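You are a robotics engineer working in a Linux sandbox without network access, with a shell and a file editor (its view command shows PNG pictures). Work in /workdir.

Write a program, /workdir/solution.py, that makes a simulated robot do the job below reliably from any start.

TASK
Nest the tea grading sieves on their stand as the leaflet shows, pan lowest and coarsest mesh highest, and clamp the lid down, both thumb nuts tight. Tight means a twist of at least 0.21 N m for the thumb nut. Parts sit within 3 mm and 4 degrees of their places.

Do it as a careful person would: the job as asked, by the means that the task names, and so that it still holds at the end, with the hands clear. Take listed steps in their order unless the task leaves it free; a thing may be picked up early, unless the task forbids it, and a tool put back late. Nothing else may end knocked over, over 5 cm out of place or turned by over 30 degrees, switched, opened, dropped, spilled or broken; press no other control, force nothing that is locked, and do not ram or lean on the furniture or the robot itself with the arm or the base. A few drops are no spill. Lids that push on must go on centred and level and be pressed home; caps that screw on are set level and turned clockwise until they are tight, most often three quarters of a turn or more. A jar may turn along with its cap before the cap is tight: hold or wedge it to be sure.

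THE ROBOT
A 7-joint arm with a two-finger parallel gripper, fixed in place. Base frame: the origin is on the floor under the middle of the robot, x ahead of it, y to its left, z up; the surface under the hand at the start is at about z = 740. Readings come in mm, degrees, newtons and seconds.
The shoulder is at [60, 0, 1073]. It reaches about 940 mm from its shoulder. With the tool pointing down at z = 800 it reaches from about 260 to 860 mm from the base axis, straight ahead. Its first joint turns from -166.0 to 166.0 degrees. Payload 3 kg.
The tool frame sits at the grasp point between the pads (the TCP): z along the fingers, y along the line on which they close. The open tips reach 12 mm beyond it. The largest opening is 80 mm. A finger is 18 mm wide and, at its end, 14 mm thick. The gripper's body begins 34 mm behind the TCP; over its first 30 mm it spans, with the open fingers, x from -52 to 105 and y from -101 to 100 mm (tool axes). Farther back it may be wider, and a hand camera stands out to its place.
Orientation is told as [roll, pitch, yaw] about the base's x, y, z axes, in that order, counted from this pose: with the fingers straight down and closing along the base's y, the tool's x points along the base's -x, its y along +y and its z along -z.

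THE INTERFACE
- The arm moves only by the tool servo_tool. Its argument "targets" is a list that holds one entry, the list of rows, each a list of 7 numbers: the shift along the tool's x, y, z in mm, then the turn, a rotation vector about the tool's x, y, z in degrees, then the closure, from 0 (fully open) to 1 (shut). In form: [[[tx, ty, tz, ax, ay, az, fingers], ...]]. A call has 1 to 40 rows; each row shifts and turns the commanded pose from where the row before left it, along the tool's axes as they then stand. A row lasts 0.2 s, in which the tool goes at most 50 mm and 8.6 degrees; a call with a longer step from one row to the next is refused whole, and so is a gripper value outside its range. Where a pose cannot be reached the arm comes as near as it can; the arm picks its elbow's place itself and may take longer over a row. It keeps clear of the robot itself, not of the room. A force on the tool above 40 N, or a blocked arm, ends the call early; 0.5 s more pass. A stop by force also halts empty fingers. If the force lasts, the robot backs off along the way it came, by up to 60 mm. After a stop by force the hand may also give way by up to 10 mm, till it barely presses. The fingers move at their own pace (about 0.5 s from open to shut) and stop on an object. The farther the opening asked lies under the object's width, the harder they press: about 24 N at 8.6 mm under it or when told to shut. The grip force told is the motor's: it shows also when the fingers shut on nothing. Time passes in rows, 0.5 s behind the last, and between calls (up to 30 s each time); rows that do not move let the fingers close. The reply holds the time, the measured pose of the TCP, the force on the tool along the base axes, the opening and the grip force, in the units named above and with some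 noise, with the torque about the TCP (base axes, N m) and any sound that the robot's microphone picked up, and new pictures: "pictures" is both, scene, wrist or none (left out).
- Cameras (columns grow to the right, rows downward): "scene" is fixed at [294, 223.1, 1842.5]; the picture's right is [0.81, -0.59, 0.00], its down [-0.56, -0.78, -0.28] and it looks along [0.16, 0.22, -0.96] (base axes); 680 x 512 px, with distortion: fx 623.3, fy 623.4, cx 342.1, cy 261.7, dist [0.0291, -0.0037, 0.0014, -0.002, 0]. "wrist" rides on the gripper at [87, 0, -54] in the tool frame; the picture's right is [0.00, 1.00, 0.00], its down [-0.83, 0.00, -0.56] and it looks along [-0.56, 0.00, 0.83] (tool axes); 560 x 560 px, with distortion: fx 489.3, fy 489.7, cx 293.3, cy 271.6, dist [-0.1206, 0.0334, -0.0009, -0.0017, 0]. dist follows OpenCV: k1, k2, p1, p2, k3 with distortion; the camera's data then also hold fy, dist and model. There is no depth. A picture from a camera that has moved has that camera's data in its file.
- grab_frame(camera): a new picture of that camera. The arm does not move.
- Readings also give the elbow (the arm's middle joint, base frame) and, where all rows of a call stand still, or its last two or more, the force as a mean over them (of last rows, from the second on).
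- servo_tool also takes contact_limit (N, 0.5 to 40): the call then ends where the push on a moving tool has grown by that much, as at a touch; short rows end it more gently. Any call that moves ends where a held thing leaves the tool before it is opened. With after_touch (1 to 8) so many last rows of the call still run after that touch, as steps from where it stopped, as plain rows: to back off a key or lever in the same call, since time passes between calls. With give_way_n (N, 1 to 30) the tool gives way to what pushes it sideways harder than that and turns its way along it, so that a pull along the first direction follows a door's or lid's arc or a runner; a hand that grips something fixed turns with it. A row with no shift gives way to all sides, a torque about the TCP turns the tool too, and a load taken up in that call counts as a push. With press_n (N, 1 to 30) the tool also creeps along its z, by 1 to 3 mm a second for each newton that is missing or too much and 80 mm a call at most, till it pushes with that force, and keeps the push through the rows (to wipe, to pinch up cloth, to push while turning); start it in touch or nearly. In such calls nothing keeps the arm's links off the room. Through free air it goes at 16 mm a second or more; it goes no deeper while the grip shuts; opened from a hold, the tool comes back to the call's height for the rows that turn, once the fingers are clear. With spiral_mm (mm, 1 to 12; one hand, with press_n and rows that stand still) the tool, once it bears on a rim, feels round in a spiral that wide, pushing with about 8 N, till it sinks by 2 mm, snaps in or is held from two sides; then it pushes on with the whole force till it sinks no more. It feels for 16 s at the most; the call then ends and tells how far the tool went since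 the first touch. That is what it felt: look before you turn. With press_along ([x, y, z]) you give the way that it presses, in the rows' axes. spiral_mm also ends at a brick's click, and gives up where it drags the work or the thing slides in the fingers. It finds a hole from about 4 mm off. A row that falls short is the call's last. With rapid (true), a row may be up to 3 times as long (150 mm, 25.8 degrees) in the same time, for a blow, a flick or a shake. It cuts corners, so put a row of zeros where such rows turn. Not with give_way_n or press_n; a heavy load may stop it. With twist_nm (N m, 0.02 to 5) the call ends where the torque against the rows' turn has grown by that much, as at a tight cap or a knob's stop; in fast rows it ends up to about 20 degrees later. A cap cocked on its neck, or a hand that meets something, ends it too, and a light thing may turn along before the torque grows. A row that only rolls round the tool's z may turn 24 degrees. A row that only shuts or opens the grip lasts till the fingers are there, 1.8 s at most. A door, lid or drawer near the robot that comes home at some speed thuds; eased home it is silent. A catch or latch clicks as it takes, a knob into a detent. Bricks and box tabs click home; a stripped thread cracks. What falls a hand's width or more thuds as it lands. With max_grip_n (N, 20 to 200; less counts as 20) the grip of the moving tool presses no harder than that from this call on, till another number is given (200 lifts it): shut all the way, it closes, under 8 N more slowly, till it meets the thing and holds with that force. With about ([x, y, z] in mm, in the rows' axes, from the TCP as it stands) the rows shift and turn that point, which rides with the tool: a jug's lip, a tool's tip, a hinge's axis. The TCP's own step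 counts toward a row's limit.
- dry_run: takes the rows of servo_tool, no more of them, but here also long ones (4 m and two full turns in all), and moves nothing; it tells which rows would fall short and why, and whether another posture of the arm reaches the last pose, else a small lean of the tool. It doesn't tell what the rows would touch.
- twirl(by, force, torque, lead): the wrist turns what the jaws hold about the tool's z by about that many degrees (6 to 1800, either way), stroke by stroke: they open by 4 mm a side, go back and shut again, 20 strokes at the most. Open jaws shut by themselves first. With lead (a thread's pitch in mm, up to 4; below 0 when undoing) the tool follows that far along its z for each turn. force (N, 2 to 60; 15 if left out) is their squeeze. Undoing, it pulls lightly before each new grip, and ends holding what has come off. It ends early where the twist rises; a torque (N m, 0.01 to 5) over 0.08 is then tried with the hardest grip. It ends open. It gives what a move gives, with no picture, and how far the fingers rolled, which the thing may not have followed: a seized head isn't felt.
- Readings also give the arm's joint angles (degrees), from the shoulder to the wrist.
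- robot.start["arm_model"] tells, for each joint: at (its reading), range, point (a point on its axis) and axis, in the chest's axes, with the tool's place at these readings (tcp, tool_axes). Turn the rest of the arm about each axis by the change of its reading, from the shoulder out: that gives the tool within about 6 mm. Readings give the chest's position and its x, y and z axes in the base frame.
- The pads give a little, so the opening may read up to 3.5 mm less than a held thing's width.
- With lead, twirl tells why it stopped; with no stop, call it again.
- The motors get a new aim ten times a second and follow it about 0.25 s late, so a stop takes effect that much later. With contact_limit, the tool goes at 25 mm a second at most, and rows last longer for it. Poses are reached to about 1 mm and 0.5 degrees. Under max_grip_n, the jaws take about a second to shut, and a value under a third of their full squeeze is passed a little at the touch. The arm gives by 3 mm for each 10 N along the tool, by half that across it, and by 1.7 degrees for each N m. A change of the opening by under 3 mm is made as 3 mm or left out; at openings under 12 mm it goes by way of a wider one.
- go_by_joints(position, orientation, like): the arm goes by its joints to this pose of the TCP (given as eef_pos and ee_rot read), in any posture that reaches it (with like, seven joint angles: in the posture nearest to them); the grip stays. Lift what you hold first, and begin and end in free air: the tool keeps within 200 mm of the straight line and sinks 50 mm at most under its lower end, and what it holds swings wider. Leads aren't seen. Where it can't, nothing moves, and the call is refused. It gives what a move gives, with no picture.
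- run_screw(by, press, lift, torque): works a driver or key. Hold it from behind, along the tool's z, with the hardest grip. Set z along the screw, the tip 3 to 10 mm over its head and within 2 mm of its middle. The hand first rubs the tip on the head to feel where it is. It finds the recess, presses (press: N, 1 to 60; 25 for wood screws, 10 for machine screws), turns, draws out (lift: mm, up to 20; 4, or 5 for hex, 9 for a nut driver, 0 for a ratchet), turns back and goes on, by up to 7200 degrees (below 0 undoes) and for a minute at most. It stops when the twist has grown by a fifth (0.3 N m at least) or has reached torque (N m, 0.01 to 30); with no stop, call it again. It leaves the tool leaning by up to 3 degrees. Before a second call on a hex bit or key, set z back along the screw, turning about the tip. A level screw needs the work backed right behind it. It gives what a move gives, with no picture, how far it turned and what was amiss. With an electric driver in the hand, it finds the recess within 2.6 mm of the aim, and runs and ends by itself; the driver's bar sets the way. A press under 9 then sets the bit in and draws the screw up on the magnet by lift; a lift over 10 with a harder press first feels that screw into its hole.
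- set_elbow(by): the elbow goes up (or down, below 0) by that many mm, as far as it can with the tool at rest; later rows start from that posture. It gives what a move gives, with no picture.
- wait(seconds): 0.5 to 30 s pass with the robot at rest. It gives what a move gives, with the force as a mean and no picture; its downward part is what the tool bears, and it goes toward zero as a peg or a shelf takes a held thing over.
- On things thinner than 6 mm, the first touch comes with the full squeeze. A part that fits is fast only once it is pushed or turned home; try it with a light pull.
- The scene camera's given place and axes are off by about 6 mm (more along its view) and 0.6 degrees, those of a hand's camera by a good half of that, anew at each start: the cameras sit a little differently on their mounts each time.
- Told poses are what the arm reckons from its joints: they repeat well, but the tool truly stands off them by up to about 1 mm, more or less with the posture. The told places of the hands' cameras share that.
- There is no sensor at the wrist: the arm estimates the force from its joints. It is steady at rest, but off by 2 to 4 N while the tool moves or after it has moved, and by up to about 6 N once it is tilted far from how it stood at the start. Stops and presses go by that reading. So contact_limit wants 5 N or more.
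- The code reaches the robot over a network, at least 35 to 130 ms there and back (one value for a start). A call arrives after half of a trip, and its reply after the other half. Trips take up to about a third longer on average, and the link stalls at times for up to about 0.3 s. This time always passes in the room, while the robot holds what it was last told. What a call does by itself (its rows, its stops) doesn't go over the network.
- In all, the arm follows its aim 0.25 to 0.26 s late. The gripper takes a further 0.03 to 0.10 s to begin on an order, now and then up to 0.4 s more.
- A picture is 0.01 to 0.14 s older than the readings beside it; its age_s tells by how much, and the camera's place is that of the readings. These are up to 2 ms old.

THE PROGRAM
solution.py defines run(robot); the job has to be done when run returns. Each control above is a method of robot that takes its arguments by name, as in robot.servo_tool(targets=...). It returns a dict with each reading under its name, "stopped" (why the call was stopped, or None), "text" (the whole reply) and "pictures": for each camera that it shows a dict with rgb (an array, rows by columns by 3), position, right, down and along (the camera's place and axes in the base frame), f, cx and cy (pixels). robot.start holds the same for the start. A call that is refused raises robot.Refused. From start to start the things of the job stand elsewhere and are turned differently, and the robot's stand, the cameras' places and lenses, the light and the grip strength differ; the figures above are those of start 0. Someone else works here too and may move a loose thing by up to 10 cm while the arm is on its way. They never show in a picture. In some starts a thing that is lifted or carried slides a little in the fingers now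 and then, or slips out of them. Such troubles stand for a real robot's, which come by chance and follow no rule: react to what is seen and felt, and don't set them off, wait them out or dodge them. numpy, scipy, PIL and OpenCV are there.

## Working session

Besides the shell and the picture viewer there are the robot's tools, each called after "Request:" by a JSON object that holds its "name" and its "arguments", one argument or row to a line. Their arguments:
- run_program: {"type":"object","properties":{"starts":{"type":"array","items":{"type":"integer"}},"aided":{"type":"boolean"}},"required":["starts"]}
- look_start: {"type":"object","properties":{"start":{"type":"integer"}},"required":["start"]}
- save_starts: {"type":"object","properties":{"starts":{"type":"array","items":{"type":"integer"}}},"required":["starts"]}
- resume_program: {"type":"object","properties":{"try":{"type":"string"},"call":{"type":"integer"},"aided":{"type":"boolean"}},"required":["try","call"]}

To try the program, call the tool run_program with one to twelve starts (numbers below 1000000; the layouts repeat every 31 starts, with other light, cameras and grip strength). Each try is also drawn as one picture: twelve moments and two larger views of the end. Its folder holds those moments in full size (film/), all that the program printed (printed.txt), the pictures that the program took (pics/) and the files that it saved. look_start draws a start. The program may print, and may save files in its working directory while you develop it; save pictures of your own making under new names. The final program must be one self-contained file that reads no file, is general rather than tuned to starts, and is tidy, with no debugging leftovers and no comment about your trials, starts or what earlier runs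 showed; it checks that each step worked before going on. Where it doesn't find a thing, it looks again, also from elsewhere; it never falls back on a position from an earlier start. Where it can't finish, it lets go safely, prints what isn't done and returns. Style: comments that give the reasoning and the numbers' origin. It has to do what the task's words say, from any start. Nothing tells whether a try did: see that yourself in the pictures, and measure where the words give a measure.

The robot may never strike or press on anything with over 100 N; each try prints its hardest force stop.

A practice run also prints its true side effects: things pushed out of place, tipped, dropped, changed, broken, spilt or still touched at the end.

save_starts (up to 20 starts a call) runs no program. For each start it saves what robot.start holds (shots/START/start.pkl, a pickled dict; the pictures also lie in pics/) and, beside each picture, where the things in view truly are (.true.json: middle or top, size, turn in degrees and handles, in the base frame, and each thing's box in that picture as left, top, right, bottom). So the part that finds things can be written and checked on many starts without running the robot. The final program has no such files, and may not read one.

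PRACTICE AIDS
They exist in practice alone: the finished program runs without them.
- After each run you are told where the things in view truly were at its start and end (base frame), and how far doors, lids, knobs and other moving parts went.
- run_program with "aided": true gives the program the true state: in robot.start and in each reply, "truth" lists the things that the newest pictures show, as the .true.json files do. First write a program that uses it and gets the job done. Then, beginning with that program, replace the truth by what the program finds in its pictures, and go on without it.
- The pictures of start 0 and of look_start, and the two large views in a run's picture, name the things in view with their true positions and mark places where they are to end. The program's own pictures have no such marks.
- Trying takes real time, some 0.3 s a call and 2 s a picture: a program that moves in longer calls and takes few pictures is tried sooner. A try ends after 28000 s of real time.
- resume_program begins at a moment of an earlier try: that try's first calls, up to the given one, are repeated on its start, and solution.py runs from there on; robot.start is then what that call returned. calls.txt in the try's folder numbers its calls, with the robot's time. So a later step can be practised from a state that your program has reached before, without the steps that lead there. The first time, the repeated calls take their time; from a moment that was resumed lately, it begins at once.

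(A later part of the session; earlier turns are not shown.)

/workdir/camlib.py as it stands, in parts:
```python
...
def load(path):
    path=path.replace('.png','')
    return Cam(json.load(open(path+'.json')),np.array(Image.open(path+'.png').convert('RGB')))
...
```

```bash
cd /workdir && ls -la . src && cat src/a_base.py src/b_arm.py
```

```text
.:
total 100
drwxr-xr-x  8 agent agent 4096 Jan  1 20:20 .
drwxr-xr-x 22 root  root  4096 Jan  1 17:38 ..
-rw-r--r--  1 agent agent 1672 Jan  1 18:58 camlib.py
-rw-r--r--  1 agent agent 1328 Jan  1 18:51 e1.py
-rw-r--r--  1 agent agent 1951 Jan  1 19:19 e2.py
-rw-r--r--  1 agent agent 2527 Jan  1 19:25 e3.py
-rw-r--r--  1 agent agent  633 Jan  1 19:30 e4.py
-rw-r--r--  1 agent agent 2910 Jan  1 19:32 e5.py
-rw-r--r--  1 agent agent 1158 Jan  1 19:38 e6.py
-rw-r--r--  1 agent agent  592 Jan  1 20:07 e7.py
-rw-r--r--  1 agent agent 2205 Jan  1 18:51 lib0.py
-rw-r--r--  1 agent agent 4252 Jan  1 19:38 lib1.py
-rw-r--r--  1 agent agent 2177 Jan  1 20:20 offplan.py
drwxr-xr-x  2 agent agent 4096 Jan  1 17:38 pics
drwxr-xr-x 10 agent agent 4096 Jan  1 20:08 runs
-rw-r--r--  1 agent agent  542 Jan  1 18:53 sheet.py
drwxr-xr-x 42 agent agent 4096 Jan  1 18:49 shots
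-rw-r--r--  1 agent agent 4844 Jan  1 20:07 solution.py
drwxr-xr-x  2 agent agent 4096 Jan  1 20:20 src
drwxr-xr-x  3 agent agent 4096 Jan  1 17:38 start0
-rw-r--r--  1 agent agent  697 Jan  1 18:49 summary.py
-rw-r--r--  1 agent agent  243 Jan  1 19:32 tr.py
drwxr-xr-x  2 agent agent 4096 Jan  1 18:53 v

src:
total 40
drwxr-xr-x 2 agent agent  4096 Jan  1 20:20 .
drwxr-xr-x 8 agent agent  4096 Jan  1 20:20 ..
-rw-r--r-- 1 agent agent  4994 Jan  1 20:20 a_base.py
-rw-r--r-- 1 agent agent  7199 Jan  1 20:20 b_arm.py
-rw-r--r-- 1 agent agent 14532 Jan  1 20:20 c_plan.py
"""Nest the tea sieves on their stand, put the lid and the clamp bar on, and tighten both thumb nuts.

Lengths are in mm, angles in degrees and forces in N, in the base frame unless a name says otherwise.
"""
import itertools

import cv2
import numpy as np
from scipy.spatial.transform import Rotation

# ----------------------------------------------------------------------------------------------
# The kit. Sizes are those of the parts, measured in close pictures; heights count from a part's foot.
# ----------------------------------------------------------------------------------------------
TABLE = 740.0                                # the work surface, as the robot's description gives it
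# The leaflet's order. The bands read 1, 1.4, 2, 2.8 and 4 mm, so the coarsest mesh ends highest.
RINGS = ("pan", "blue", "green", "yellow", "orange", "red")
RING_RADIUS, RING_HEIGHT = 52.0, 32.0
SKIRT = 8.0                                  # the narrower foot that enters the ring below
PITCH = RING_HEIGHT - SKIRT                  # what each nested ring adds to the stack
WALL_RADIUS = 50.5                           # the middle of a ring's 3 mm wall
LID_PLATE, LID_HEIGHT, KNOB_RADIUS = 11.0, 27.0, 21.0
BAR_LENGTH, BAR_WIDTH, BAR_HEIGHT, BAR_HOLE = 196.0, 28.0, 10.0, 5.0
REST_LENGTH, REST_WIDTH, REST_HEIGHT = 100.0, 40.0, 13.0
NUT_RADIUS, NUT_BOSS, NUT_HEIGHT, NUT_HOLE = 16.0, 6.0, 17.0, 4.2
PLATE_LENGTH, PLATE_WIDTH, PLATE_HEIGHT = 210.0, 136.0, 16.0
POST_OFFSET, POST_RADIUS, POST_SHOULDER = 80.0, 8.0, 188.0
STUD_RADIUS, STUD_TOP, THREAD_PITCH = 4.0, 219.0, 1.25
LEAFLET_WIDTH, LEAFLET_LENGTH, LEAFLET_LEAN = 420.0, 324.0, 55.0

UP = np.array([0.0, 0.0, 1.0])
TOOL_DOWN = np.diag([-1.0, 1.0, -1.0])       # the tool's axes at roll = pitch = yaw = 0


class Trouble(Exception):
    """A step did not work out; the caller may look again and repeat it."""


# ----------------------------------------------------------------------------------------------
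# Geometry
# ----------------------------------------------------------------------------------------------
def turn(axis, angle):
    return Rotation.from_rotvec(np.asarray(axis, float) * angle, degrees=True).as_matrix()


def heading(angle):
    return np.array([np.cos(np.radians(angle)), np.sin(np.radians(angle)), 0.0])


def bearing(vector):
    return float(np.degrees(np.arctan2(vector[1], vector[0])))


def wrap(angle, period=360.0):
    return (angle + period / 2) % period - period / 2


def gap(a, b):
    """The distance between two points as seen from above."""
    return float(np.hypot(a[0] - b[0], a[1] - b[1]))


def at_height(point, z):
    return np.array([point[0], point[1], z], float)


def circle(radius, z, count=36):
    a = np.linspace(0, 2 * np.pi, count, endpoint=False)
    return np.c_[radius * np.cos(a), radius * np.sin(a), np.full(count, float(z))]


def grid(*axes):
    return np.stack(np.meshgrid(*axes, indexing="ij"), -1).reshape(-1, len(axes)).astype(float)


class Pose:
    """A place p and axes R (columns). `a @ b` is b, given in a's frame, in a's parent frame."""

    def __init__(self, p, R=None):
        self.p = np.array(p, float)
        self.R = np.eye(3) if R is None else np.array(R, float)

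    def __matmul__(self, other):
        return Pose(self.p + self.R @ other.p, self.R @ other.R)

    def inverse(self):
        return Pose(-self.R.T @ self.p, self.R.T)

    def apply(self, points):
        return np.asarray(points, float) @ self.R.T + self.p

    def local(self, points):
        return (np.asarray(points, float) - self.p) @ self.R

    def shifted(self, by):
        return Pose(self.p + by, self.R)

    def at(self, z):
        return Pose(at_height(self.p, z), self.R)

    def nudged(self, six):
        """Shifted by six[:3] and turned by the rotation vector six[3:], both in its own axes."""
        return self @ Pose(six[:3], turn(six[3:], 1.0))

    def angle_to(self, other):
        return float(np.degrees(Rotation.from_matrix(self.R.T @ other.R).magnitude()))

    def towards(self, other, share):
        vector = Rotation.from_matrix(self.R.T @ other.R).as_rotvec(degrees=True)
        return Pose(self.p + share * (other.p - self.p), self.R @ turn(vector, share))

    @property
    def yaw(self):
        """The turn about the vertical, for a part and for the tool alike."""
        return bearing(self.R[:, 1]) - 90.0

    @property
    def tilt(self):
        return float(np.degrees(np.arccos(min(1.0, abs(self.R[2, 2])))))


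def upright(point, yaw=0.0):
    return Pose(point, turn(UP, yaw))


def tool_down(point, yaw):
    return Pose(point, turn(UP, yaw) @ TOOL_DOWN)


def steps(poses, shift, angle):
    """The poses that cut the way through `poses` into steps of at most this shift and angle."""
    out = []
    for a, b in zip(poses, poses[1:]):
        count = int(np.ceil(max(np.linalg.norm(b.p - a.p) / shift, a.angle_to(b) / angle, 1e-6)))
        out += [a.towards(b, (i + 1) / count) for i in range(count)]
    return out


# ----------------------------------------------------------------------------------------------
# The arm
# ----------------------------------------------------------------------------------------------
class Kinematics:
    """The arm's chain as robot.start describes it, always solved with the elbow straight up."""

    def __init__(self, start):
        model = start["arm_model"]
        chest = Pose(start["chest position"], np.array(start["chest axes"]).T)
        self.zero = np.array(model["at"], float)
        self.limits = np.array(model["range"], float)
        self.points = chest.apply(model["point"])
        self.axes = np.array(model["axis"]) @ chest.R.T
        self.axes /= np.linalg.norm(self.axes, axis=1)[:, None]
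        self.tool = chest @ Pose(model["tcp"], Rotation.from_matrix(np.array(model["tool_axes"]).T).as_matrix())
        self.shoulder = self.points[1]

    def forward(self, angles):
        """The tool's pose, and a point on each joint's axis with that axis."""
        turns = Rotation.from_rotvec(self.axes * (angles - self.zero)[:, None], degrees=True).as_matrix()
        R, p = np.eye(3), np.zeros(3)
        points, axes = np.empty((7, 3)), np.empty((7, 3))
        for i in range(7):
            points[i], axes[i] = R @ self.points[i] + p, R @ self.axes[i]
            R = R @ turns[i]
            p = points[i] - R @ self.points[i]
        return Pose(p, R) @ self.tool, points, axes

    def azimuth(self, point):
        return bearing(point - self.shoulder)

    def wrist(self, pose):
        """The wrist's centre: 210 mm up the tool, then 88 mm square to that towards the shoulder."""
        top = pose.p - 210.0 * pose.R[:, 2]
        back = at_height(self.shoulder - top, 0.0)
        back -= (back @ pose.R[:, 2]) * pose.R[:, 2]
        return top + 88.0 * back / np.linalg.norm(back)

    def stretch(self, pose):
        """From the shoulder to the wrist's centre: 719 mm with the arm straight."""
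        return float(np.linalg.norm(self.wrist(pose) - self.shoulder))

    def roll(self, pose):
        """About what the last joint reads at this pose."""
        middle = self.limits[6].mean()
        return middle + wrap(self.azimuth(pose.p) - pose.yaw - middle)

    def within_reach(self, pose):
        """A quick test. Under 225 mm of stretch the elbow is folded to its stop."""
        return 225.0 < self.stretch(pose) < 712.0 and abs(self.roll(pose) - self.limits[6].mean()) < 156.0

    def inverse(self, pose):
        """The joint angles of this pose with the third joint at 0, or None."""
        angles = np.array([self.azimuth(pose.p), 25.0, 0.0, 115.0, 0.0, 40.0, self.roll(pose)])
        free = [0, 1, 3, 4, 5, 6]
        for _ in range(40):
            tool, points, axes = self.forward(angles)
            # 300 mm of shift weigh as much as one radian of turn.
            error = np.r_[(pose.p - tool.p) / 300.0, Rotation.from_matrix(pose.R @ tool.R.T).as_rotvec()]
            if np.linalg.norm(error) < 1e-3:
                inside = (angles > self.limits[:, 0] + 2).all() and (angles < self.limits[:, 1] - 2).all()
                return angles if inside else None
            J = np.vstack([np.cross(axes, tool.p - points).T / 300.0, axes.T])[:, free]
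            step = np.degrees(np.linalg.solve(J.T @ J + 1e-4 * np.eye(6), J.T @ error))
            angles[free] += step * min(1.0, 20.0 / np.abs(step).max())
        return None


class Arm:
    """Moves by absolute poses. servo_tool takes steps from the commanded pose, so that is kept as `aim`."""

    SPEED = 110.0    # mm/s. The stop by force comes 0.25 s late; at this pace a collision stays under 100 N.
    TOUCH = 6.0      # N. The force reading wanders by up to 4 N while the tool moves.

    def __init__(self, robot):
        self.robot = robot
        self.kin = Kinematics(robot.start)
        self.closure = 0.0
        self.read(robot.start)
        self.aim = self.pose

    def read(self, reply):
        self.reply = reply
        self.pose = Pose(reply["eef_pos"],
                         Rotation.from_euler("xyz", reply["ee_rot"], degrees=True).as_matrix() @ TOOL_DOWN)
        self.width = float(reply["width"])
        return reply

    def miss(self, goal):
        return float(np.linalg.norm(self.pose.p - goal.p))

    def send(self, poses, **options):
        """One servo_tool call, a row for each pose. Returns why it stopped, or None."""
        rows = []
        for a, b in zip([self.aim] + poses, poses):
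            step = a.inverse() @ b
            vector = Rotation.from_matrix(step.R).as_rotvec(degrees=True)
            rows.append([float(v) for v in (*step.p, *vector, self.closure)])
        stopped = self.read(self.robot.servo_tool(targets=[rows], **options))["stopped"]
        # A stop, a press or a row that falls short leaves the commanded pose where the tool is.
        lost = stopped or "press_n" in options or self.miss(poses[-1]) > 3.0 or self.pose.angle_to(poses[-1]) > 1.5
        self.aim = self.pose if lost else poses[-1]
        return stopped

    def move(self, *goals, speed=SPEED):
        """Straight lines through free air; raises Trouble where the tool does not arrive."""
        poses = steps([self.aim, *goals], speed * 0.2, 8.0)
        for first in range(0, len(poses), 40):
            part = poses[first:first + 40]
            stopped = self.send(part)
            if stopped:
                raise Trouble(stopped)
            if self.miss(part[-1]) > 8.0:
                raise Trouble("the arm fell short of a pose")

    def settle(self, goal, tolerance=0.45):
        """Move, then take out what friction in the joints has left over (up to 1 mm)."""
        self.move(goal, speed=60.0)
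        for _ in range(3):
            if gap(self.pose.p, goal.p) < tolerance and self.pose.angle_to(goal) < 0.4:
                break
            share = self.pose.towards(goal, 0.8)
            self.move(self.aim @ (self.pose.inverse() @ share))

    def feel(self, by):
        """Shift slowly and stop at a touch. Returns whether there was one."""
        stopped = self.send(steps([self.aim, self.aim.shifted(by)], 3.0, 8.0)[:40], contact_limit=self.TOUCH)
        if stopped and "force" not in stopped:
            raise Trouble(stopped)
        return bool(stopped)

    def jump(self, goal):
        """Go by the joints, high over the work. This also puts the elbow back up: it wanders in servo rows."""
        angles = self.kin.inverse(goal)
        if angles is None:
            raise Trouble("a pose is out of reach")
        rpy = Rotation.from_matrix(goal.R @ TOOL_DOWN).as_euler("xyz", degrees=True)
        try:
            reply = self.robot.go_by_joints(position=goal.p.tolist(), orientation=rpy.tolist(), like=angles.tolist())
        except self.robot.Refused as refusal:
            raise Trouble(str(refusal))
        self.read(reply)
        self.aim = goal if self.miss(goal) < 3.0 else self.pose
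        if reply["stopped"] or self.miss(goal) > 8.0:
            raise Trouble(reply["stopped"] or "the arm fell short of a pose")

    def jaws(self, opening):
        self.closure = float(np.clip(1.0 - opening / 80.0, 0.0, 1.0))
        self.send([self.aim] * 2)
```

```bash
cd /workdir && cat src/c_plan.py offplan.py tr.py camlib.py
```

```text
# ----------------------------------------------------------------------------------------------
# Room to move: the hand is a set of boxes and capsules, what stands about is a cloud of balls
# ----------------------------------------------------------------------------------------------
# (x, y and z ranges in the tool's axes), from the robot's description and pictures of the hand.
HAND_BOXES = np.array([
    [[-24, 24], [-104, 104], [-62, -34]],      # the body, thinner at its lower end
    [[-35, 35], [-104, 104], [-152, -62]],     # the body, and the grip on the last link
    [[-53, -20], [-19, 19], [-98, -34]],       # the box on its back
    [[70, 112], [-17, 17], [-86, -39]],        # the camera
    [[30, 80], [-8, 8], [-112, -62]],          # the camera's stalk
], float)
HIGH = TABLE + 330.0    # travel by the joints may sink 50 mm; the tips then still clear the 265 mm leaflet


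def box_distance(points, boxes):
    """The least distance from each point to the boxes, below 0 inside one."""
    out = np.abs(points[:, None] - boxes.mean(2)) - (boxes[..., 1] - boxes[..., 0]) / 2
    return (np.linalg.norm(np.maximum(out, 0), axis=2) + np.minimum(out.max(2), 0)).min(1)


def line_distance(points, a, b):
    share = np.clip((points - a) @ (b - a) / ((b - a) @ (b - a)), 0, 1)
    return np.linalg.norm(points - a - share[:, None] * (b - a), axis=1)


def balls(points, radius):
    return np.c_[points, np.full(len(points), float(radius))]


class Part:
    """A loose thing. Its pose has the origin under its middle, z up, and y along a bar."""

    def __init__(self, name, pose):
        self.name = name
        self.kind = "ring" if name in RINGS else name.split()[0]
        self.pose = pose

    @property
    def half_size(self):
        return {"ring": (RING_RADIUS, RING_RADIUS, RING_HEIGHT), "lid": (RING_RADIUS, RING_RADIUS, LID_HEIGHT),
                "nut": (NUT_RADIUS, NUT_RADIUS, NUT_HEIGHT), "bar": (BAR_WIDTH / 2, BAR_LENGTH / 2, BAR_HEIGHT),
                "rest": (REST_WIDTH / 2, REST_LENGTH / 2, REST_HEIGHT)}[self.kind]

    def outline(self):
        """Points on its edges and its top, in its own frame."""
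        x, y, top = self.half_size
        if self.kind in ("bar", "rest"):
            return grid(np.linspace(-x, x, 3), np.linspace(-y, y, int(y / 5)), [0, top])
        if self.kind == "lid":
            return np.vstack([circle(x, LID_PLATE), circle(36, LID_PLATE, 18), circle(KNOB_RADIUS, top, 14)])
        return np.vstack([circle(x, top, int(x)), circle(x, top / 3, int(x)), circle(x / 2, top, 8)])

    def distance(self, points):
        """From points given in its own frame to its hull."""
        x, y, top = self.half_size
        if self.kind == "bar":
            return box_distance(points, np.array([[[-x, x], [-y, y], [0, top]]]))
        out = np.c_[np.hypot(points[:, 0], points[:, 1]) - x, np.abs(points[:, 2] - top / 2) - top / 2]
        return np.linalg.norm(np.maximum(out, 0), axis=1) + np.minimum(out.max(1), 0)


class Grip:
    """A way to hold a part: the tool's pose at the pick, and the part's pose in the tool once the jaws are shut."""

    def __init__(self, pose, held, opening, cost=0.0):
        self.pose, self.held, self.opening, self.cost = pose, held, opening, cost


class Room:
    """What is known to stand on the table, and the plans that keep the arm clear of it."""

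    def __init__(self, kin):
        self.kin = kin
        self.stand = None      # origin under the seat's middle, x away from the robot, y through the posts
        self.leaflet = None    # origin in the middle of its lower edge, x towards its back
        self.parts = {}

    def seat(self, level):
        """The foot of the part at this level of the stack: the pan's is 0, the lid's 6."""
        return self.stand.shifted(UP * (PLATE_HEIGHT + level * PITCH))

    def stud(self, side):
        return self.stand.apply([0.0, side * POST_OFFSET, STUD_TOP])

    def cloud(self, without=None):
        found = [balls(part.pose.apply(part.outline()), 1.0) for part in self.parts.values() if part is not without]
        plate = grid(np.linspace(-1, 1, 12) * PLATE_WIDTH / 2, np.linspace(-1, 1, 18) * PLATE_LENGTH / 2,
                     [PLATE_HEIGHT])
        posts = grid([0], [-POST_OFFSET, POST_OFFSET], np.arange(POST_SHOULDER - POST_RADIUS, PLATE_HEIGHT, -7))
        studs = grid([0], [-POST_OFFSET, POST_OFFSET], np.arange(STUD_TOP - STUD_RADIUS, POST_SHOULDER, -5))
        found += [balls(self.stand.apply(plate), 0.0), balls(self.stand.apply(posts), POST_RADIUS),
                  balls(self.stand.apply(studs), STUD_RADIUS)]
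        if self.leaflet is not None:
            board = self.leaflet @ Pose([0, 0, 0], turn([0, 1, 0], -LEAFLET_LEAN))
            sheet = grid(np.linspace(0, LEAFLET_LENGTH, 17), np.linspace(-1, 1, 22) * LEAFLET_WIDTH / 2, [0])
            found.append(balls(board.apply(sheet), 12.0))    # its place is known to about a centimetre
        return np.vstack(found)

    def clearance(self, pose, opening, cloud, load=None):
        """The least gap between the cloud and the hand, the wrist and the load (a part and its pose in the tool)."""
        cloud = cloud[np.hypot(*(cloud[:, :2] - pose.p[:2]).T) < 330.0]
        # A finger is 18 by 14 mm at its end and 27 mm thick at its root.
        half = opening / 2
        fingers = [[[-10, 10], sorted([s * half, s * (half + thick)]), z]
                   for s in (-1, 1) for thick, z in ((14, [-7, 12]), (27, [-34, -7]))]
        corners = np.vstack([grid(*box) for box in HAND_BOXES[[0, 2, 3]]])
        least = pose.apply(corners)[:, 2].min() - TABLE
        if not len(cloud):
            return least
        points = cloud[:, :3]
        gaps = box_distance(pose.local(points), np.vstack([HAND_BOXES, fingers]))
        # The last two links stand along the tool. The forearm's fork passes the wrist's centre on the left.
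        wrist = self.kin.wrist(pose)
        left = heading(self.kin.azimuth(wrist) + 90.0)
        back = self.kin.shoulder + UP * 150.0 - wrist
        for a, b, radius in ((pose.apply([0, 0, -150]), pose.apply([0, 0, -250]), 48.0),
                             (pose.apply([0, 0, -210]), wrist, 55.0),
                             (wrist, wrist + 75.0 * left, 62.0),
                             (wrist + 40.0 * left, wrist + 0.4 * back, 62.0)):
            gaps = np.minimum(gaps, line_distance(points, a, b) - radius)
        if load is not None:
            part, held = load
            gaps = np.minimum(gaps, part.distance((pose @ held).local(points)))
        return min(least, float((gaps - cloud[:, 3]).min()))

    def way_clearance(self, poses, opening, cloud, load=None, needed=-np.inf):
        """The least clearance along a way; gives up as soon as that is under what is needed."""
        least = np.inf
        for pose in poses[:1] + steps(poses, 14.0, 7.0):
            if not self.kin.within_reach(pose):
                return -np.inf
            least = min(least, self.clearance(pose, opening, cloud, load))
            if least < needed:
                break
        return least

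    def overhead(self, pose):
        """The way up from a pose to the height of travel; at the edge of reach it draws in at the top."""
        top = pose.at(max(HIGH, pose.p[2]))
        while self.kin.stretch(top) > 700.0:
            top = top.shifted(-5.0 * heading(self.kin.azimuth(top.p)))
        return [pose, pose.at(max(pose.p[2], TABLE + 240.0)), top]

    def best(self, options, cloud, needed=3.0, ample=14.0):
        """The grip with the least cost, counting a lack of room as one, that can be reached from above."""
        ranked = []
        for grip in options:
            if self.kin.within_reach(grip.pose):
                room = self.clearance(grip.pose, grip.opening, cloud)
                if room >= needed:
                    ranked.append((grip.cost + max(0.0, ample - room), grip))
        ranked.sort(key=lambda entry: entry[0])
        choice, lowest = None, np.inf
        for bound, grip in ranked:
            if bound >= lowest:
                break
            way = self.overhead(grip.pose)
            room = self.way_clearance(way, grip.opening, cloud, needed=needed)
            cost = grip.cost + max(0.0, ample - room)
            if room >= needed and cost < lowest and all(self.kin.inverse(p) is not None for p in way[::2]):
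                choice, lowest = grip, cost
        return choice

    def strain(self, pose):
        """A cost for poses near the arm's full stretch or the last joint's ends, where it follows badly."""
        return (0.3 * max(0.0, self.kin.stretch(pose) - 690.0)
                + 0.2 * max(0.0, abs(self.kin.roll(pose) - self.kin.limits[6].mean()) - 135.0))

    def ring_grips(self, part):
        """A ring is wider than the jaws, so one finger goes inside and they pinch its wall.

        For one beyond the reach of an upright tool the tool leans outwards; the pads then tip the ring up
        until its wall lies flat on them, so it sits in the hand just the same.
        """
        outward = self.kin.azimuth(part.pose.p) - part.pose.yaw
        for swing, side, lean in itertools.product(range(-180, 180, 10), (-1, 1), (0, 6, 11, 16, 21)):
            if lean and (abs(swing) > 60 or self.kin.stretch(tool_down(part.pose.p, 0.0)) < 690.0):
                continue
            inward = heading(outward + swing)
            # The pads, 17 mm tall, lie wholly on the wall with the TCP 9 mm under the rim. A leaning tool
            # grips higher, to keep the hand's low end off the neighbours.
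            depth = 9.0 if lean < 11 else 6.0
            square = tool_down(at_height(-WALL_RADIUS * inward, RING_HEIGHT - depth), outward + swing + 90.0 * side)
            pose = part.pose @ Pose(square.p, turn(np.cross(inward, UP), lean) @ square.R)
            yield Grip(pose, square.inverse(), 22.0, 0.5 * lean + 0.02 * abs(swing) + self.strain(pose))

    def round_grips(self, part, height, opening):
        """From above on a knob or a nut. One beyond the reach of an upright tool is taken with a lean."""
        outward = self.kin.azimuth(part.pose.p) - part.pose.yaw
        for swing, lean in itertools.product(range(-180, 180, 15), (0, 10, 20, 30)):
            if lean and swing not in (0, -180):
                continue
            grip = Pose([0, 0, height + 0.15 * lean],
                        turn(heading(outward - 90.0), lean) @ tool_down([0, 0, 0], outward + swing).R)
            pose = part.pose @ grip
            yield Grip(pose, grip.inverse(), opening, lean + 0.02 * abs(swing) + self.strain(pose))

    def bar_grips(self, part, offsets, leans=(0,)):
        """Across the bar, its tips 1.5 mm over the bar's underside, so that it can be set on a flat top.

        The offset is towards the camera, which then has the nearer hole in full view.
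        """
        for offset, side, lean in itertools.product(offsets, (-1, 1), leans):
            square = tool_down([0, 0, 13.5 + 0.12 * abs(lean)], 90.0 * side)
            grip = Pose(square.p + offset * square.R[:, 0], square.R @ turn([0, 1, 0], lean))
            pose = part.pose @ grip
            yield Grip(pose, grip.inverse(), 46.0,
                       0.05 * abs(offset - offsets[0]) + 0.2 * abs(lean) + self.strain(pose))

    def placings(self, part, held, foot):
        """The tool poses that put a held part down on this foot; a round part may be turned at will."""
        period = 180 if part.kind == "bar" else 5
        for yaw in range(0, 360, period):
            pose = foot @ upright([0, 0, 0], yaw) @ held.inverse()
            # Rings are let down by their near wall: the far one is harder to reach and close to the leaflet.
            if part.kind != "ring" or self.stand.local(pose.p)[0] < -40.0:
                yield Grip(pose, held, 0.0, self.strain(pose))

    def carry(self, start, goal, part, held, opening):
        """A way for a held part from one pose in free air to another.

        It stays as low as the neighbours allow, so that a part that slips has the least way to fall, and
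        rises only in front of its goal. Where no low way is free it goes over the posts.
        """
        cloud, load = self.cloud(part), (part, held)
        needed = min(8.0, min(self.clearance(p, opening, cloud, load) for p in (start, goal)) - 0.5)

        def route(*points):
            # The last joint cannot go all the way round, so the turn is shared out by that joint's angle.
            points = [start.p, *points]
            run = np.cumsum([0.0] + [gap(a, b) for a, b in zip(points, points[1:])])
            poses = [start]
            for point, share in zip(points[1:], run[1:] / max(run[-1], 1.0)):
                roll = (1 - share) * self.kin.roll(start) + share * self.kin.roll(goal)
                poses.append(tool_down(point, self.kin.azimuth(point) - roll))
            return poses

        def halved(a, b):
            return [(a + b) / 2, b]

        ways = []
        low = max(start.p[2], TABLE + RING_HEIGHT + 12.0 - held.apply(part.outline())[:, 2].max() * -1)
        if gap(start.p, goal.p) < 60.0:
            ways.append([start, start.at(max(start.p[2], goal.p[2])), goal.at(max(start.p[2], goal.p[2])), goal])
        back = -self.stand.R[:, 0] if gap(goal.p, self.stand.p) < 110.0 else np.zeros(3)
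        fronts = [goal.shifted(back * distance) for distance in (130.0, 170.0)]
        detours = [None] + [self.stand.apply([x, y, 0]) for x in (-150, -220, -290) for y in (-300, -200, 200, 300)]
        for front, detour in itertools.product(fronts, detours):
            end = at_height(front.p, low)
            middle = (start.p + end) / 2 if detour is None else detour
            middle = at_height(middle, low)
            poses = route(*halved(at_height(start.p, low), middle), *halved(middle, end))[1:-1]
            ways.append([start, start.at(low), *poses, front.at(low), front.at(max(low, goal.p[2])),
                         goal.at(max(low, goal.p[2])), goal])
        ways.sort(key=lambda way: sum(np.linalg.norm(a.p - b.p) for a, b in zip(way, way[1:])))
        up, down = self.overhead(start), self.overhead(goal)
        middle = (up[-1].p + down[-1].p) / 2
        ways.append(up + route(*halved(up[-1].p, middle), *halved(middle, down[-1].p))[1:-1] + down[::-1])
        for way in ways:
            if self.way_clearance(way, opening, cloud, load, needed) >= needed:
                return way
        raise Trouble(f"there is no free way for the {part.name}")

import sys,time,pickle
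from tr import things
exec(''.join(open(f'src/{f}.py').read() for f in ('a_base','b_arm','c_plan')))
np.set_printoptions(precision=0,suppress=True)
def setup(s):
    st=pickle.load(open(f'shots/{s}/start.pkl','rb')); room=Room(Kinematics(st)); T=things(s); k=0
    for t in T:
        foot=[*t['centre'][:2],t['foot_top_z'][0]]; n=t['name']
        if n=='sieve stand':
            room.stand=upright(foot,bearing(foot)+wrap(t['yaw']+90-bearing(foot),180))
        elif n=='thumb nut': k+=1; room.parts[f'nut {k}']=Part(f'nut {k}',upright(foot))
        elif n=='clamp bar':
            room.parts['bar']=Part('bar',upright(foot,t['yaw']+90)); room.parts['rest']=Part('rest',upright(at_height(foot,TABLE),t['yaw']+90))
        elif n in('bar rest','leaflet'): pass
        else:
            n={'brass pan':'pan','sieve lid':'lid'}.get(n,n.split()[0]); room.parts[n]=Part(n,upright(foot))
    return room
if __name__=='__main__':
  for s in map(int,sys.argv[1:]):
    room=setup(s); t0=time.time(); out=f'{s}:'
    bar=room.parts['bar']; g=room.best(room.bar_grips(bar,(0,15,-15,30,-30,50,-50)),room.cloud(bar)); out+=f' bar {g and round(room.clearance(g.pose,46,room.cloud(bar)))}'
    del room.parts['bar']
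    for lev,n in enumerate(RINGS):
        part=room.parts[n]; cloud=room.cloud(part); g=room.best(room.ring_grips(part),cloud)
        if g is None: out+=f' | {n} NONE'; part.pose=room.seat(lev); continue
        opts=list(room.placings(part,g.held,room.seat(lev).shifted(UP*(SKIRT+6))))
        for o in opts: o.opening=22
        pl=room.best(opts,cloud)
        out+=f' | {n[:3]} t{g.pose.tilt:.0f} c{room.way_clearance(room.overhead(g.pose),22,cloud):.0f} s{room.kin.stretch(g.pose):.0f} q{room.kin.roll(g.pose):.0f}'
        if pl is None: out+=' NOPLACE'
        else:
            out+=f'>{room.kin.roll(pl.pose):.0f} c{room.way_clearance(room.overhead(pl.pose),22,cloud):.0f}'
            try:
                w=room.carry(g.pose.shifted(UP*44),pl.pose,part,g.held,3); out+=' L' if max(p.p[2] for p in w)<1000 else ' HIGH'
            except Trouble: out+=' NOWAY'
        part.pose=room.seat(lev)
    print(out,f'{time.time()-t0:.0f}s')
import json,pickle,numpy as np
def things(s):
    d={}
    for c in('scene','wrist'):
        for t in json.load(open(f'shots/{s}/pics/000_{c}.true.json'))['things']:
            d[(t['name'],tuple(t['centre']))]=t
    return list(d.values())
import json, numpy as np, cv2
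from PIL import Image
class Cam:
    def __init__(s,d,rgb=None):
        s.p=np.array(d['position'],float); M=np.array([d['right'],d['down'],d['along']],float)
        u,_,vt=np.linalg.svd(M); s.M=u@vt
        s.K=np.array([[d['f'],0,d['cx']],[0,d['fy'],d['cy']],[0,0,1.]]); s.D=np.array(d['dist'],float); s.rgb=rgb
    def proj(s,P):
        P=np.atleast_2d(np.asarray(P,float)); Q=(P-s.p)@s.M.T
        return cv2.projectPoints(Q,np.zeros(3),np.zeros(3),s.K,s.D)[0].reshape(-1,2)
    def ray(s,uv):
        uv=np.atleast_2d(np.asarray(uv,float)); n=cv2.undistortPointsIter(uv.reshape(-1,1,2),s.K,s.D,None,None,(3,40,1e-8)).reshape(-1,2)
        d=np.c_[n,np.ones(len(n))]@s.M; return d/np.linalg.norm(d,axis=1)[:,None]
    def hit(s,uv,z):
        d=s.ray(uv); return s.p+d*((z-s.p[2])/d[:,2])[:,None]
    def ortho(s,c,z,half,res):
        g=np.arange(-half,half+1e-6,res); X,Y=np.meshgrid(g,-g)
        uv=s.proj(np.c_[c[0]+X.ravel(),c[1]+Y.ravel(),np.full(X.size,z)]).reshape(*X.shape,2).astype(np.float32)
        return cv2.remap(s.rgb,uv[...,0],uv[...,1],cv2.INTER_CUBIC)
def load(path):
    path=path.replace('.png','')
    return Cam(json.load(open(path+'.json')),np.array(Image.open(path+'.png').convert('RGB')))
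def circ(c,r,z,n=90):
    a=np.linspace(0,2*np.pi,n,endpoint=False); return np.c_[c[0]+r*np.cos(a),c[1]+r*np.sin(a),np.full(n,z)]
def crop(cam,box,k,curves=()):
    x0,y0,x1,y1=box; im=cv2.resize(cam.rgb[y0:y1,x0:x1],None,fx=k,fy=k,interpolation=cv2.INTER_CUBIC)
    for P,col in curves:
        for u in cam.proj(P): cv2.circle(im,(int(round((u[0]-x0+.5)*k-.5)),int(round((u[1]-y0+.5)*k-.5))),1,col,-1)
    return im
```

```bash
cd /workdir && python3 - <<'E'
import json,pickle
for t in json.load(open('shots/4/pics/000_scene.true.json'))['things']: print(t)
st=pickle.load(open('shots/4/start.pkl','rb'))
print(st.keys()); print(st['arm_model'])
E
cat lib1.py; ls runs/*; cat summary.py
```

```text
{'name': 'sieve stand', 'centre': [566.0, -424.0, 849.0], 'size': [210.0, 136.0, 219.0], 'yaw': -135.0, 'tilt': 0, 'foot_top_z': [740.0, 959.0], 'box': [321, 171, 442, 302]}
{'name': 'brass pan', 'centre': [343.0, -644.0, 756.0], 'size': [104.0, 104.0, 32.0], 'yaw': 79.0, 'tilt': 0, 'foot_top_z': [740.0, 772.0], 'box': [481, 316, 540, 374]}
{'name': 'blue sieve', 'centre': [755.0, -313.0, 756.0], 'size': [104.0, 104.0, 32.0], 'yaw': -129.0, 'tilt': 0, 'foot_top_z': [740.0, 772.0], 'box': [294, 139, 345, 189]}
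{'name': 'green sieve', 'centre': [281.0, -477.0, 756.0], 'size': [104.0, 104.0, 32.0], 'yaw': 61.0, 'tilt': 0, 'foot_top_z': [740.0, 772.0], 'box': [396, 355, 455, 415]}
{'name': 'yellow sieve', 'centre': [841.0, -135.0, 756.0], 'size': [104.0, 104.0, 32.0], 'yaw': 66.0, 'tilt': 0, 'foot_top_z': [740.0, 772.0], 'box': [209, 110, 260, 159]}
{'name': 'orange sieve', 'centre': [491.0, -591.0, 756.0], 'size': [104.0, 104.0, 32.0], 'yaw': -135.0, 'tilt': 0, 'foot_top_z': [740.0, 772.0], 'box': [442, 245, 498, 300]}
{'name': 'red sieve', 'centre': [597.0, -177.0, 756.0], 'size': [104.0, 104.0, 32.0], 'yaw': -147.0, 'tilt': 0, 'foot_top_z': [740.0, 772.0], 'box': [230, 212, 284, 264]}
{'name': 'sieve lid', 'centre': [677.0, -1.0, 753.0], 'size': [104.0, 104.0, 27.0], 'yaw': 148.0, 'tilt': 0, 'foot_top_z': [740.0, 767.0], 'box': [146, 188, 197, 234]}
{'name': 'clamp bar', 'centre': [459.0, -335.0, 758.0], 'size': [196.0, 28.0, 10.0], 'yaw': -144.0, 'tilt': 0, 'foot_top_z': [753.0, 763.0], 'box': [304, 257, 380, 341]}
{'name': 'thumb nut', 'centre': [153.0, -492.0, 748.0], 'size': [32.0, 32.0, 17.0], 'yaw': 142.0, 'tilt': 0, 'foot_top_z': [740.0, 757.0], 'box': [434, 449, 453, 469]}
{'name': 'thumb nut', 'centre': [360.0, -288.0, 748.0], 'size': [32.0, 32.0, 17.0], 'yaw': -144.0, 'tilt': 0, 'foot_top_z': [740.0, 757.0], 'box': [312, 342, 329, 360]}
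dict_keys(['stopped', 'text', 'time', 'eef_pos', 'ee_rot', 'wrist_force', 'moment', 'width', 'finger_force', 'joint angles', 'elbow', 'chest position', 'chest axes', 'pictures', 'arm_model'])
{'at': [7.64, -9.88, 0.07, 138.68, 0.01, 51.19, 7.69], 'range': [[-164.0, 164.0], [-99.0, 99.0], [-164.0, 164.0], [6.0, 174.0], [-164.0, 164.0], [-33.0, 179.0], [-209.0, 119.0]], 'point': [[60.0, 0.0, 0.0], [60.0, 0.0, 0.0], [6.3, -7.2, 311.3], [86.8, 3.7, 325.5], [434.6, 50.8, 149.1], [434.6, 50.8, 149.1], [521.8, 62.6, 42.1]], 'axis': [[0.0, 0.0, 1.0], [-0.133, 0.9911, 0.0], [-0.17, -0.0228, 0.9852], [-0.1343, 0.9909, -0.0002], [0.7723, 0.1045, -0.6266], [-0.1342, 0.991, -0.0001], [0.0001, -0.0001, -1.0]], 'slides': [False, False, False, False, False, False, False], 'tcp': [521.8, 62.6, -57.9], 'tool_axes': [[-1.0, -0.0004, -0.0001], [-0.0004, 1.0, -0.0001], [0.0001, -0.0001, -1.0]]}
import numpy as np, cv2, pickle
from scipy.spatial.transform import Rotation as Rot
np.set_printoptions(precision=2,suppress=True)
R0=np.diag([-1.,1.,-1.])
def rpy2R(r): return Rot.from_euler('xyz',r,degrees=True).as_matrix()@R0
def Rz(a): return Rot.from_euler('z',a,degrees=True).as_matrix()
def Ry(a): return Rot.from_euler('y',a,degrees=True).as_matrix()
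def Rx(a): return Rot.from_euler('x',a,degrees=True).as_matrix()
def down(yaw,pitch=0): return Rz(yaw)@Ry(pitch)@R0
def unit(a): return np.array([np.cos(np.radians(a)),np.sin(np.radians(a)),0])
def at(p,z): return np.array([p[0],p[1],z],float)
class Arm:
    def __init__(s,robot):
        s.r=robot; s.take(robot.start); s.grip=1-robot.start['width']/80 if robot.start['finger_force']<5 else 1.; s.grip=max(0,s.grip); s.sync()
    def sync(s): s.pc=s.p.copy(); s.Rc=s.R.copy()
    def take(s,rep):
        s.rep=rep; s.p=np.array(rep['eef_pos'],float); s.R=rpy2R(rep['ee_rot']); return rep
    def rows(s,p,R,step=45,rstep=8):
        d=np.asarray(p,float)-s.pc; rv=Rot.from_matrix(s.Rc.T@R).as_rotvec(degrees=True)
        n=max(1,int(np.ceil(max(np.linalg.norm(d)/step,np.linalg.norm(rv)/rstep))))
        out=[];Rc=s.Rc.copy();dR=Rot.from_rotvec(rv/n,degrees=True).as_matrix()
        for i in range(n):
            out.append([*map(float,Rc.T@d/n),*map(float,rv/n),s.grip]);Rc=Rc@dR
        return out
    def say(s,tag):
        rep=s.rep
        print(tag,'t',rep['time'],s.p,'err',s.p-s.pc,Rot.from_matrix(s.R@s.Rc.T).as_rotvec(degrees=True).round(1),rep['stopped'],'F',rep.get('mean force',rep['wrist_force']),'M',rep['moment'],'w',rep['width'],rep['finger_force'])
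    def move(s,p,R=None,step=45,rstep=8,still=0,**kw):
        R=s.Rc if R is None else R
        rows=s.rows(p,R,step,rstep)+[[0,0,0,0,0,0,s.grip]]*still
        while len(rows)>40:
            s.take(s.r.servo_tool(targets=[rows[:40]]));rows=rows[40:]
        rep=s.take(s.r.servo_tool(targets=[rows],**kw)); s.pc=np.array(p,float); s.Rc=R.copy()
        s.say('move')
        if rep['stopped'] or 'press_n' in kw: print(rep['text']); s.sync()
        return rep
    def setgrip(s,g,n=3,**kw):
        s.grip=float(g)
        rep=s.take(s.r.servo_tool(targets=[[[0,0,0,0,0,0,s.grip]]*n],**kw)); s.say('grip')
        return rep
    def look(s,target,dist,yaw,pitch=0,**kw):
        R=down(yaw,pitch); al=R@np.array([-0.5627,0,0.8267]); cam=np.asarray(target,float)-dist*al
        return s.move(cam-R@np.array([87,0,-54.]),R,still=2,**kw)
def truth(a,name,cam='scene'):
    r=a.r.grab_frame(camera=cam)
    l=[t for t in r['truth'] if t['name']==name]
    print('  truth',[(t['name'],t['centre'],t['tilt'],t['yaw']) for t in l])
    return l
def R2rpy(R): return [float(v) for v in Rot.from_matrix(R@R0).as_euler('xyz',degrees=True)]
class Kin:
    def __init__(s,st):
        m=st['arm_model']; s.q0=np.array(m['at']); s.rng=np.array(m['range']); o=np.array(st['chest position']); A=np.array(st['chest axes']).T
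        s.pt=np.array(m['point'])@A.T+o; s.ax=np.array(m['axis'])@A.T; s.ax/=np.linalg.norm(s.ax,axis=1)[:,None]
        s.tcp=A@m['tcp']+o; s.R=Rot.from_matrix(A@np.array(m['tool_axes']).T).as_matrix()
    def fk(s,q):
        Rs=Rot.from_rotvec(s.ax*np.radians(q-s.q0)[:,None]).as_matrix(); R=np.eye(3); t=np.zeros(3); P=[];A=[]
        for i in range(7):
            P.append(R@s.pt[i]+t); A.append(R@s.ax[i]); t=t+R@(s.pt[i]-Rs[i]@s.pt[i]); R=R@Rs[i]
        return R@s.tcp+t,R@s.R,np.array(P),np.array(A)
    def ik(s,p,R):
        az=np.degrees(np.arctan2(p[1],p[0]-60)); yaw=np.degrees(np.arctan2(-R[1,0],-R[0,0]))
        q=np.array([az,25,0,115,0,40,(az-yaw+225)%360-225.]); free=[0,1,3,4,5,6]
        for it in range(40):
            pp,RR,P,A=s.fk(q); e=np.r_[(p-pp)/300,Rot.from_matrix(R@RR.T).as_rotvec()]
            if np.linalg.norm(e)<1e-4: return q
            J=np.vstack([np.cross(A,pp-P).T/300,A.T])[:,free]; d=np.degrees(np.linalg.solve(J.T@J+1e-3*np.eye(6),J.T@e)); q[free]+=d*min(1,20/np.abs(d).max())
def joints(a,k,p,R):
    q=k.ik(np.array(p,float),R); rep=a.take(a.r.go_by_joints(position=[float(v) for v in p],orientation=R2rpy(R),like=[float(v) for v in q]))
    a.pc=np.array(p,float); a.Rc=R.copy(); a.say('joints'); print('   like',q.round(1),'got',rep['joint angles'])
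runs/002_start1:
pics

runs/004_start1:
calls.txt
film
film.png
pics
printed.txt
solution.py

runs/005_start9:
calls.txt
film
film.png
pics
printed.txt
solution.py

runs/006_start9:
calls.txt
film
film.png
pics
printed.txt
solution.py

runs/007_start1:
calls.txt
film
film.png
pics
printed.txt
solution.py

runs/008_start9:
calls.txt
film
film.png
pics
printed.txt
solution.py

runs/009_start9:
calls.txt
film
film.png
pics
printed.txt
solution.py

runs/010_start9:
calls.txt
film
film.png
pics
printed.txt
solution.py
import json,pickle,numpy as np
for s in range(40):
    st=pickle.load(open(f'shots/{s}/start.pkl','rb'))
    d={}
    for c in('scene','wrist'):
        for t in json.load(open(f'shots/{s}/pics/000_{c}.true.json'))['things']:
            d[(t['name'],tuple(t['centre']))]=t
    print('START',s,st['eef_pos'],st['ee_rot'],st['pictures']['scene']['position'],st['pictures']['scene']['f'],st['pictures']['wrist']['f'],st['pictures']['scene']['rgb'].shape,st['pictures']['wrist']['rgb'].shape)
    print('   '+'; '.join(f"{t['name']} {[int(x) for x in t['centre']]} r={np.hypot(*t['centre'][:2]):.0f} {[int(x) for x in t['size']]} y{t['yaw']:.0f}" for t in sorted(d.values(),key=lambda t:t['name'])))
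```

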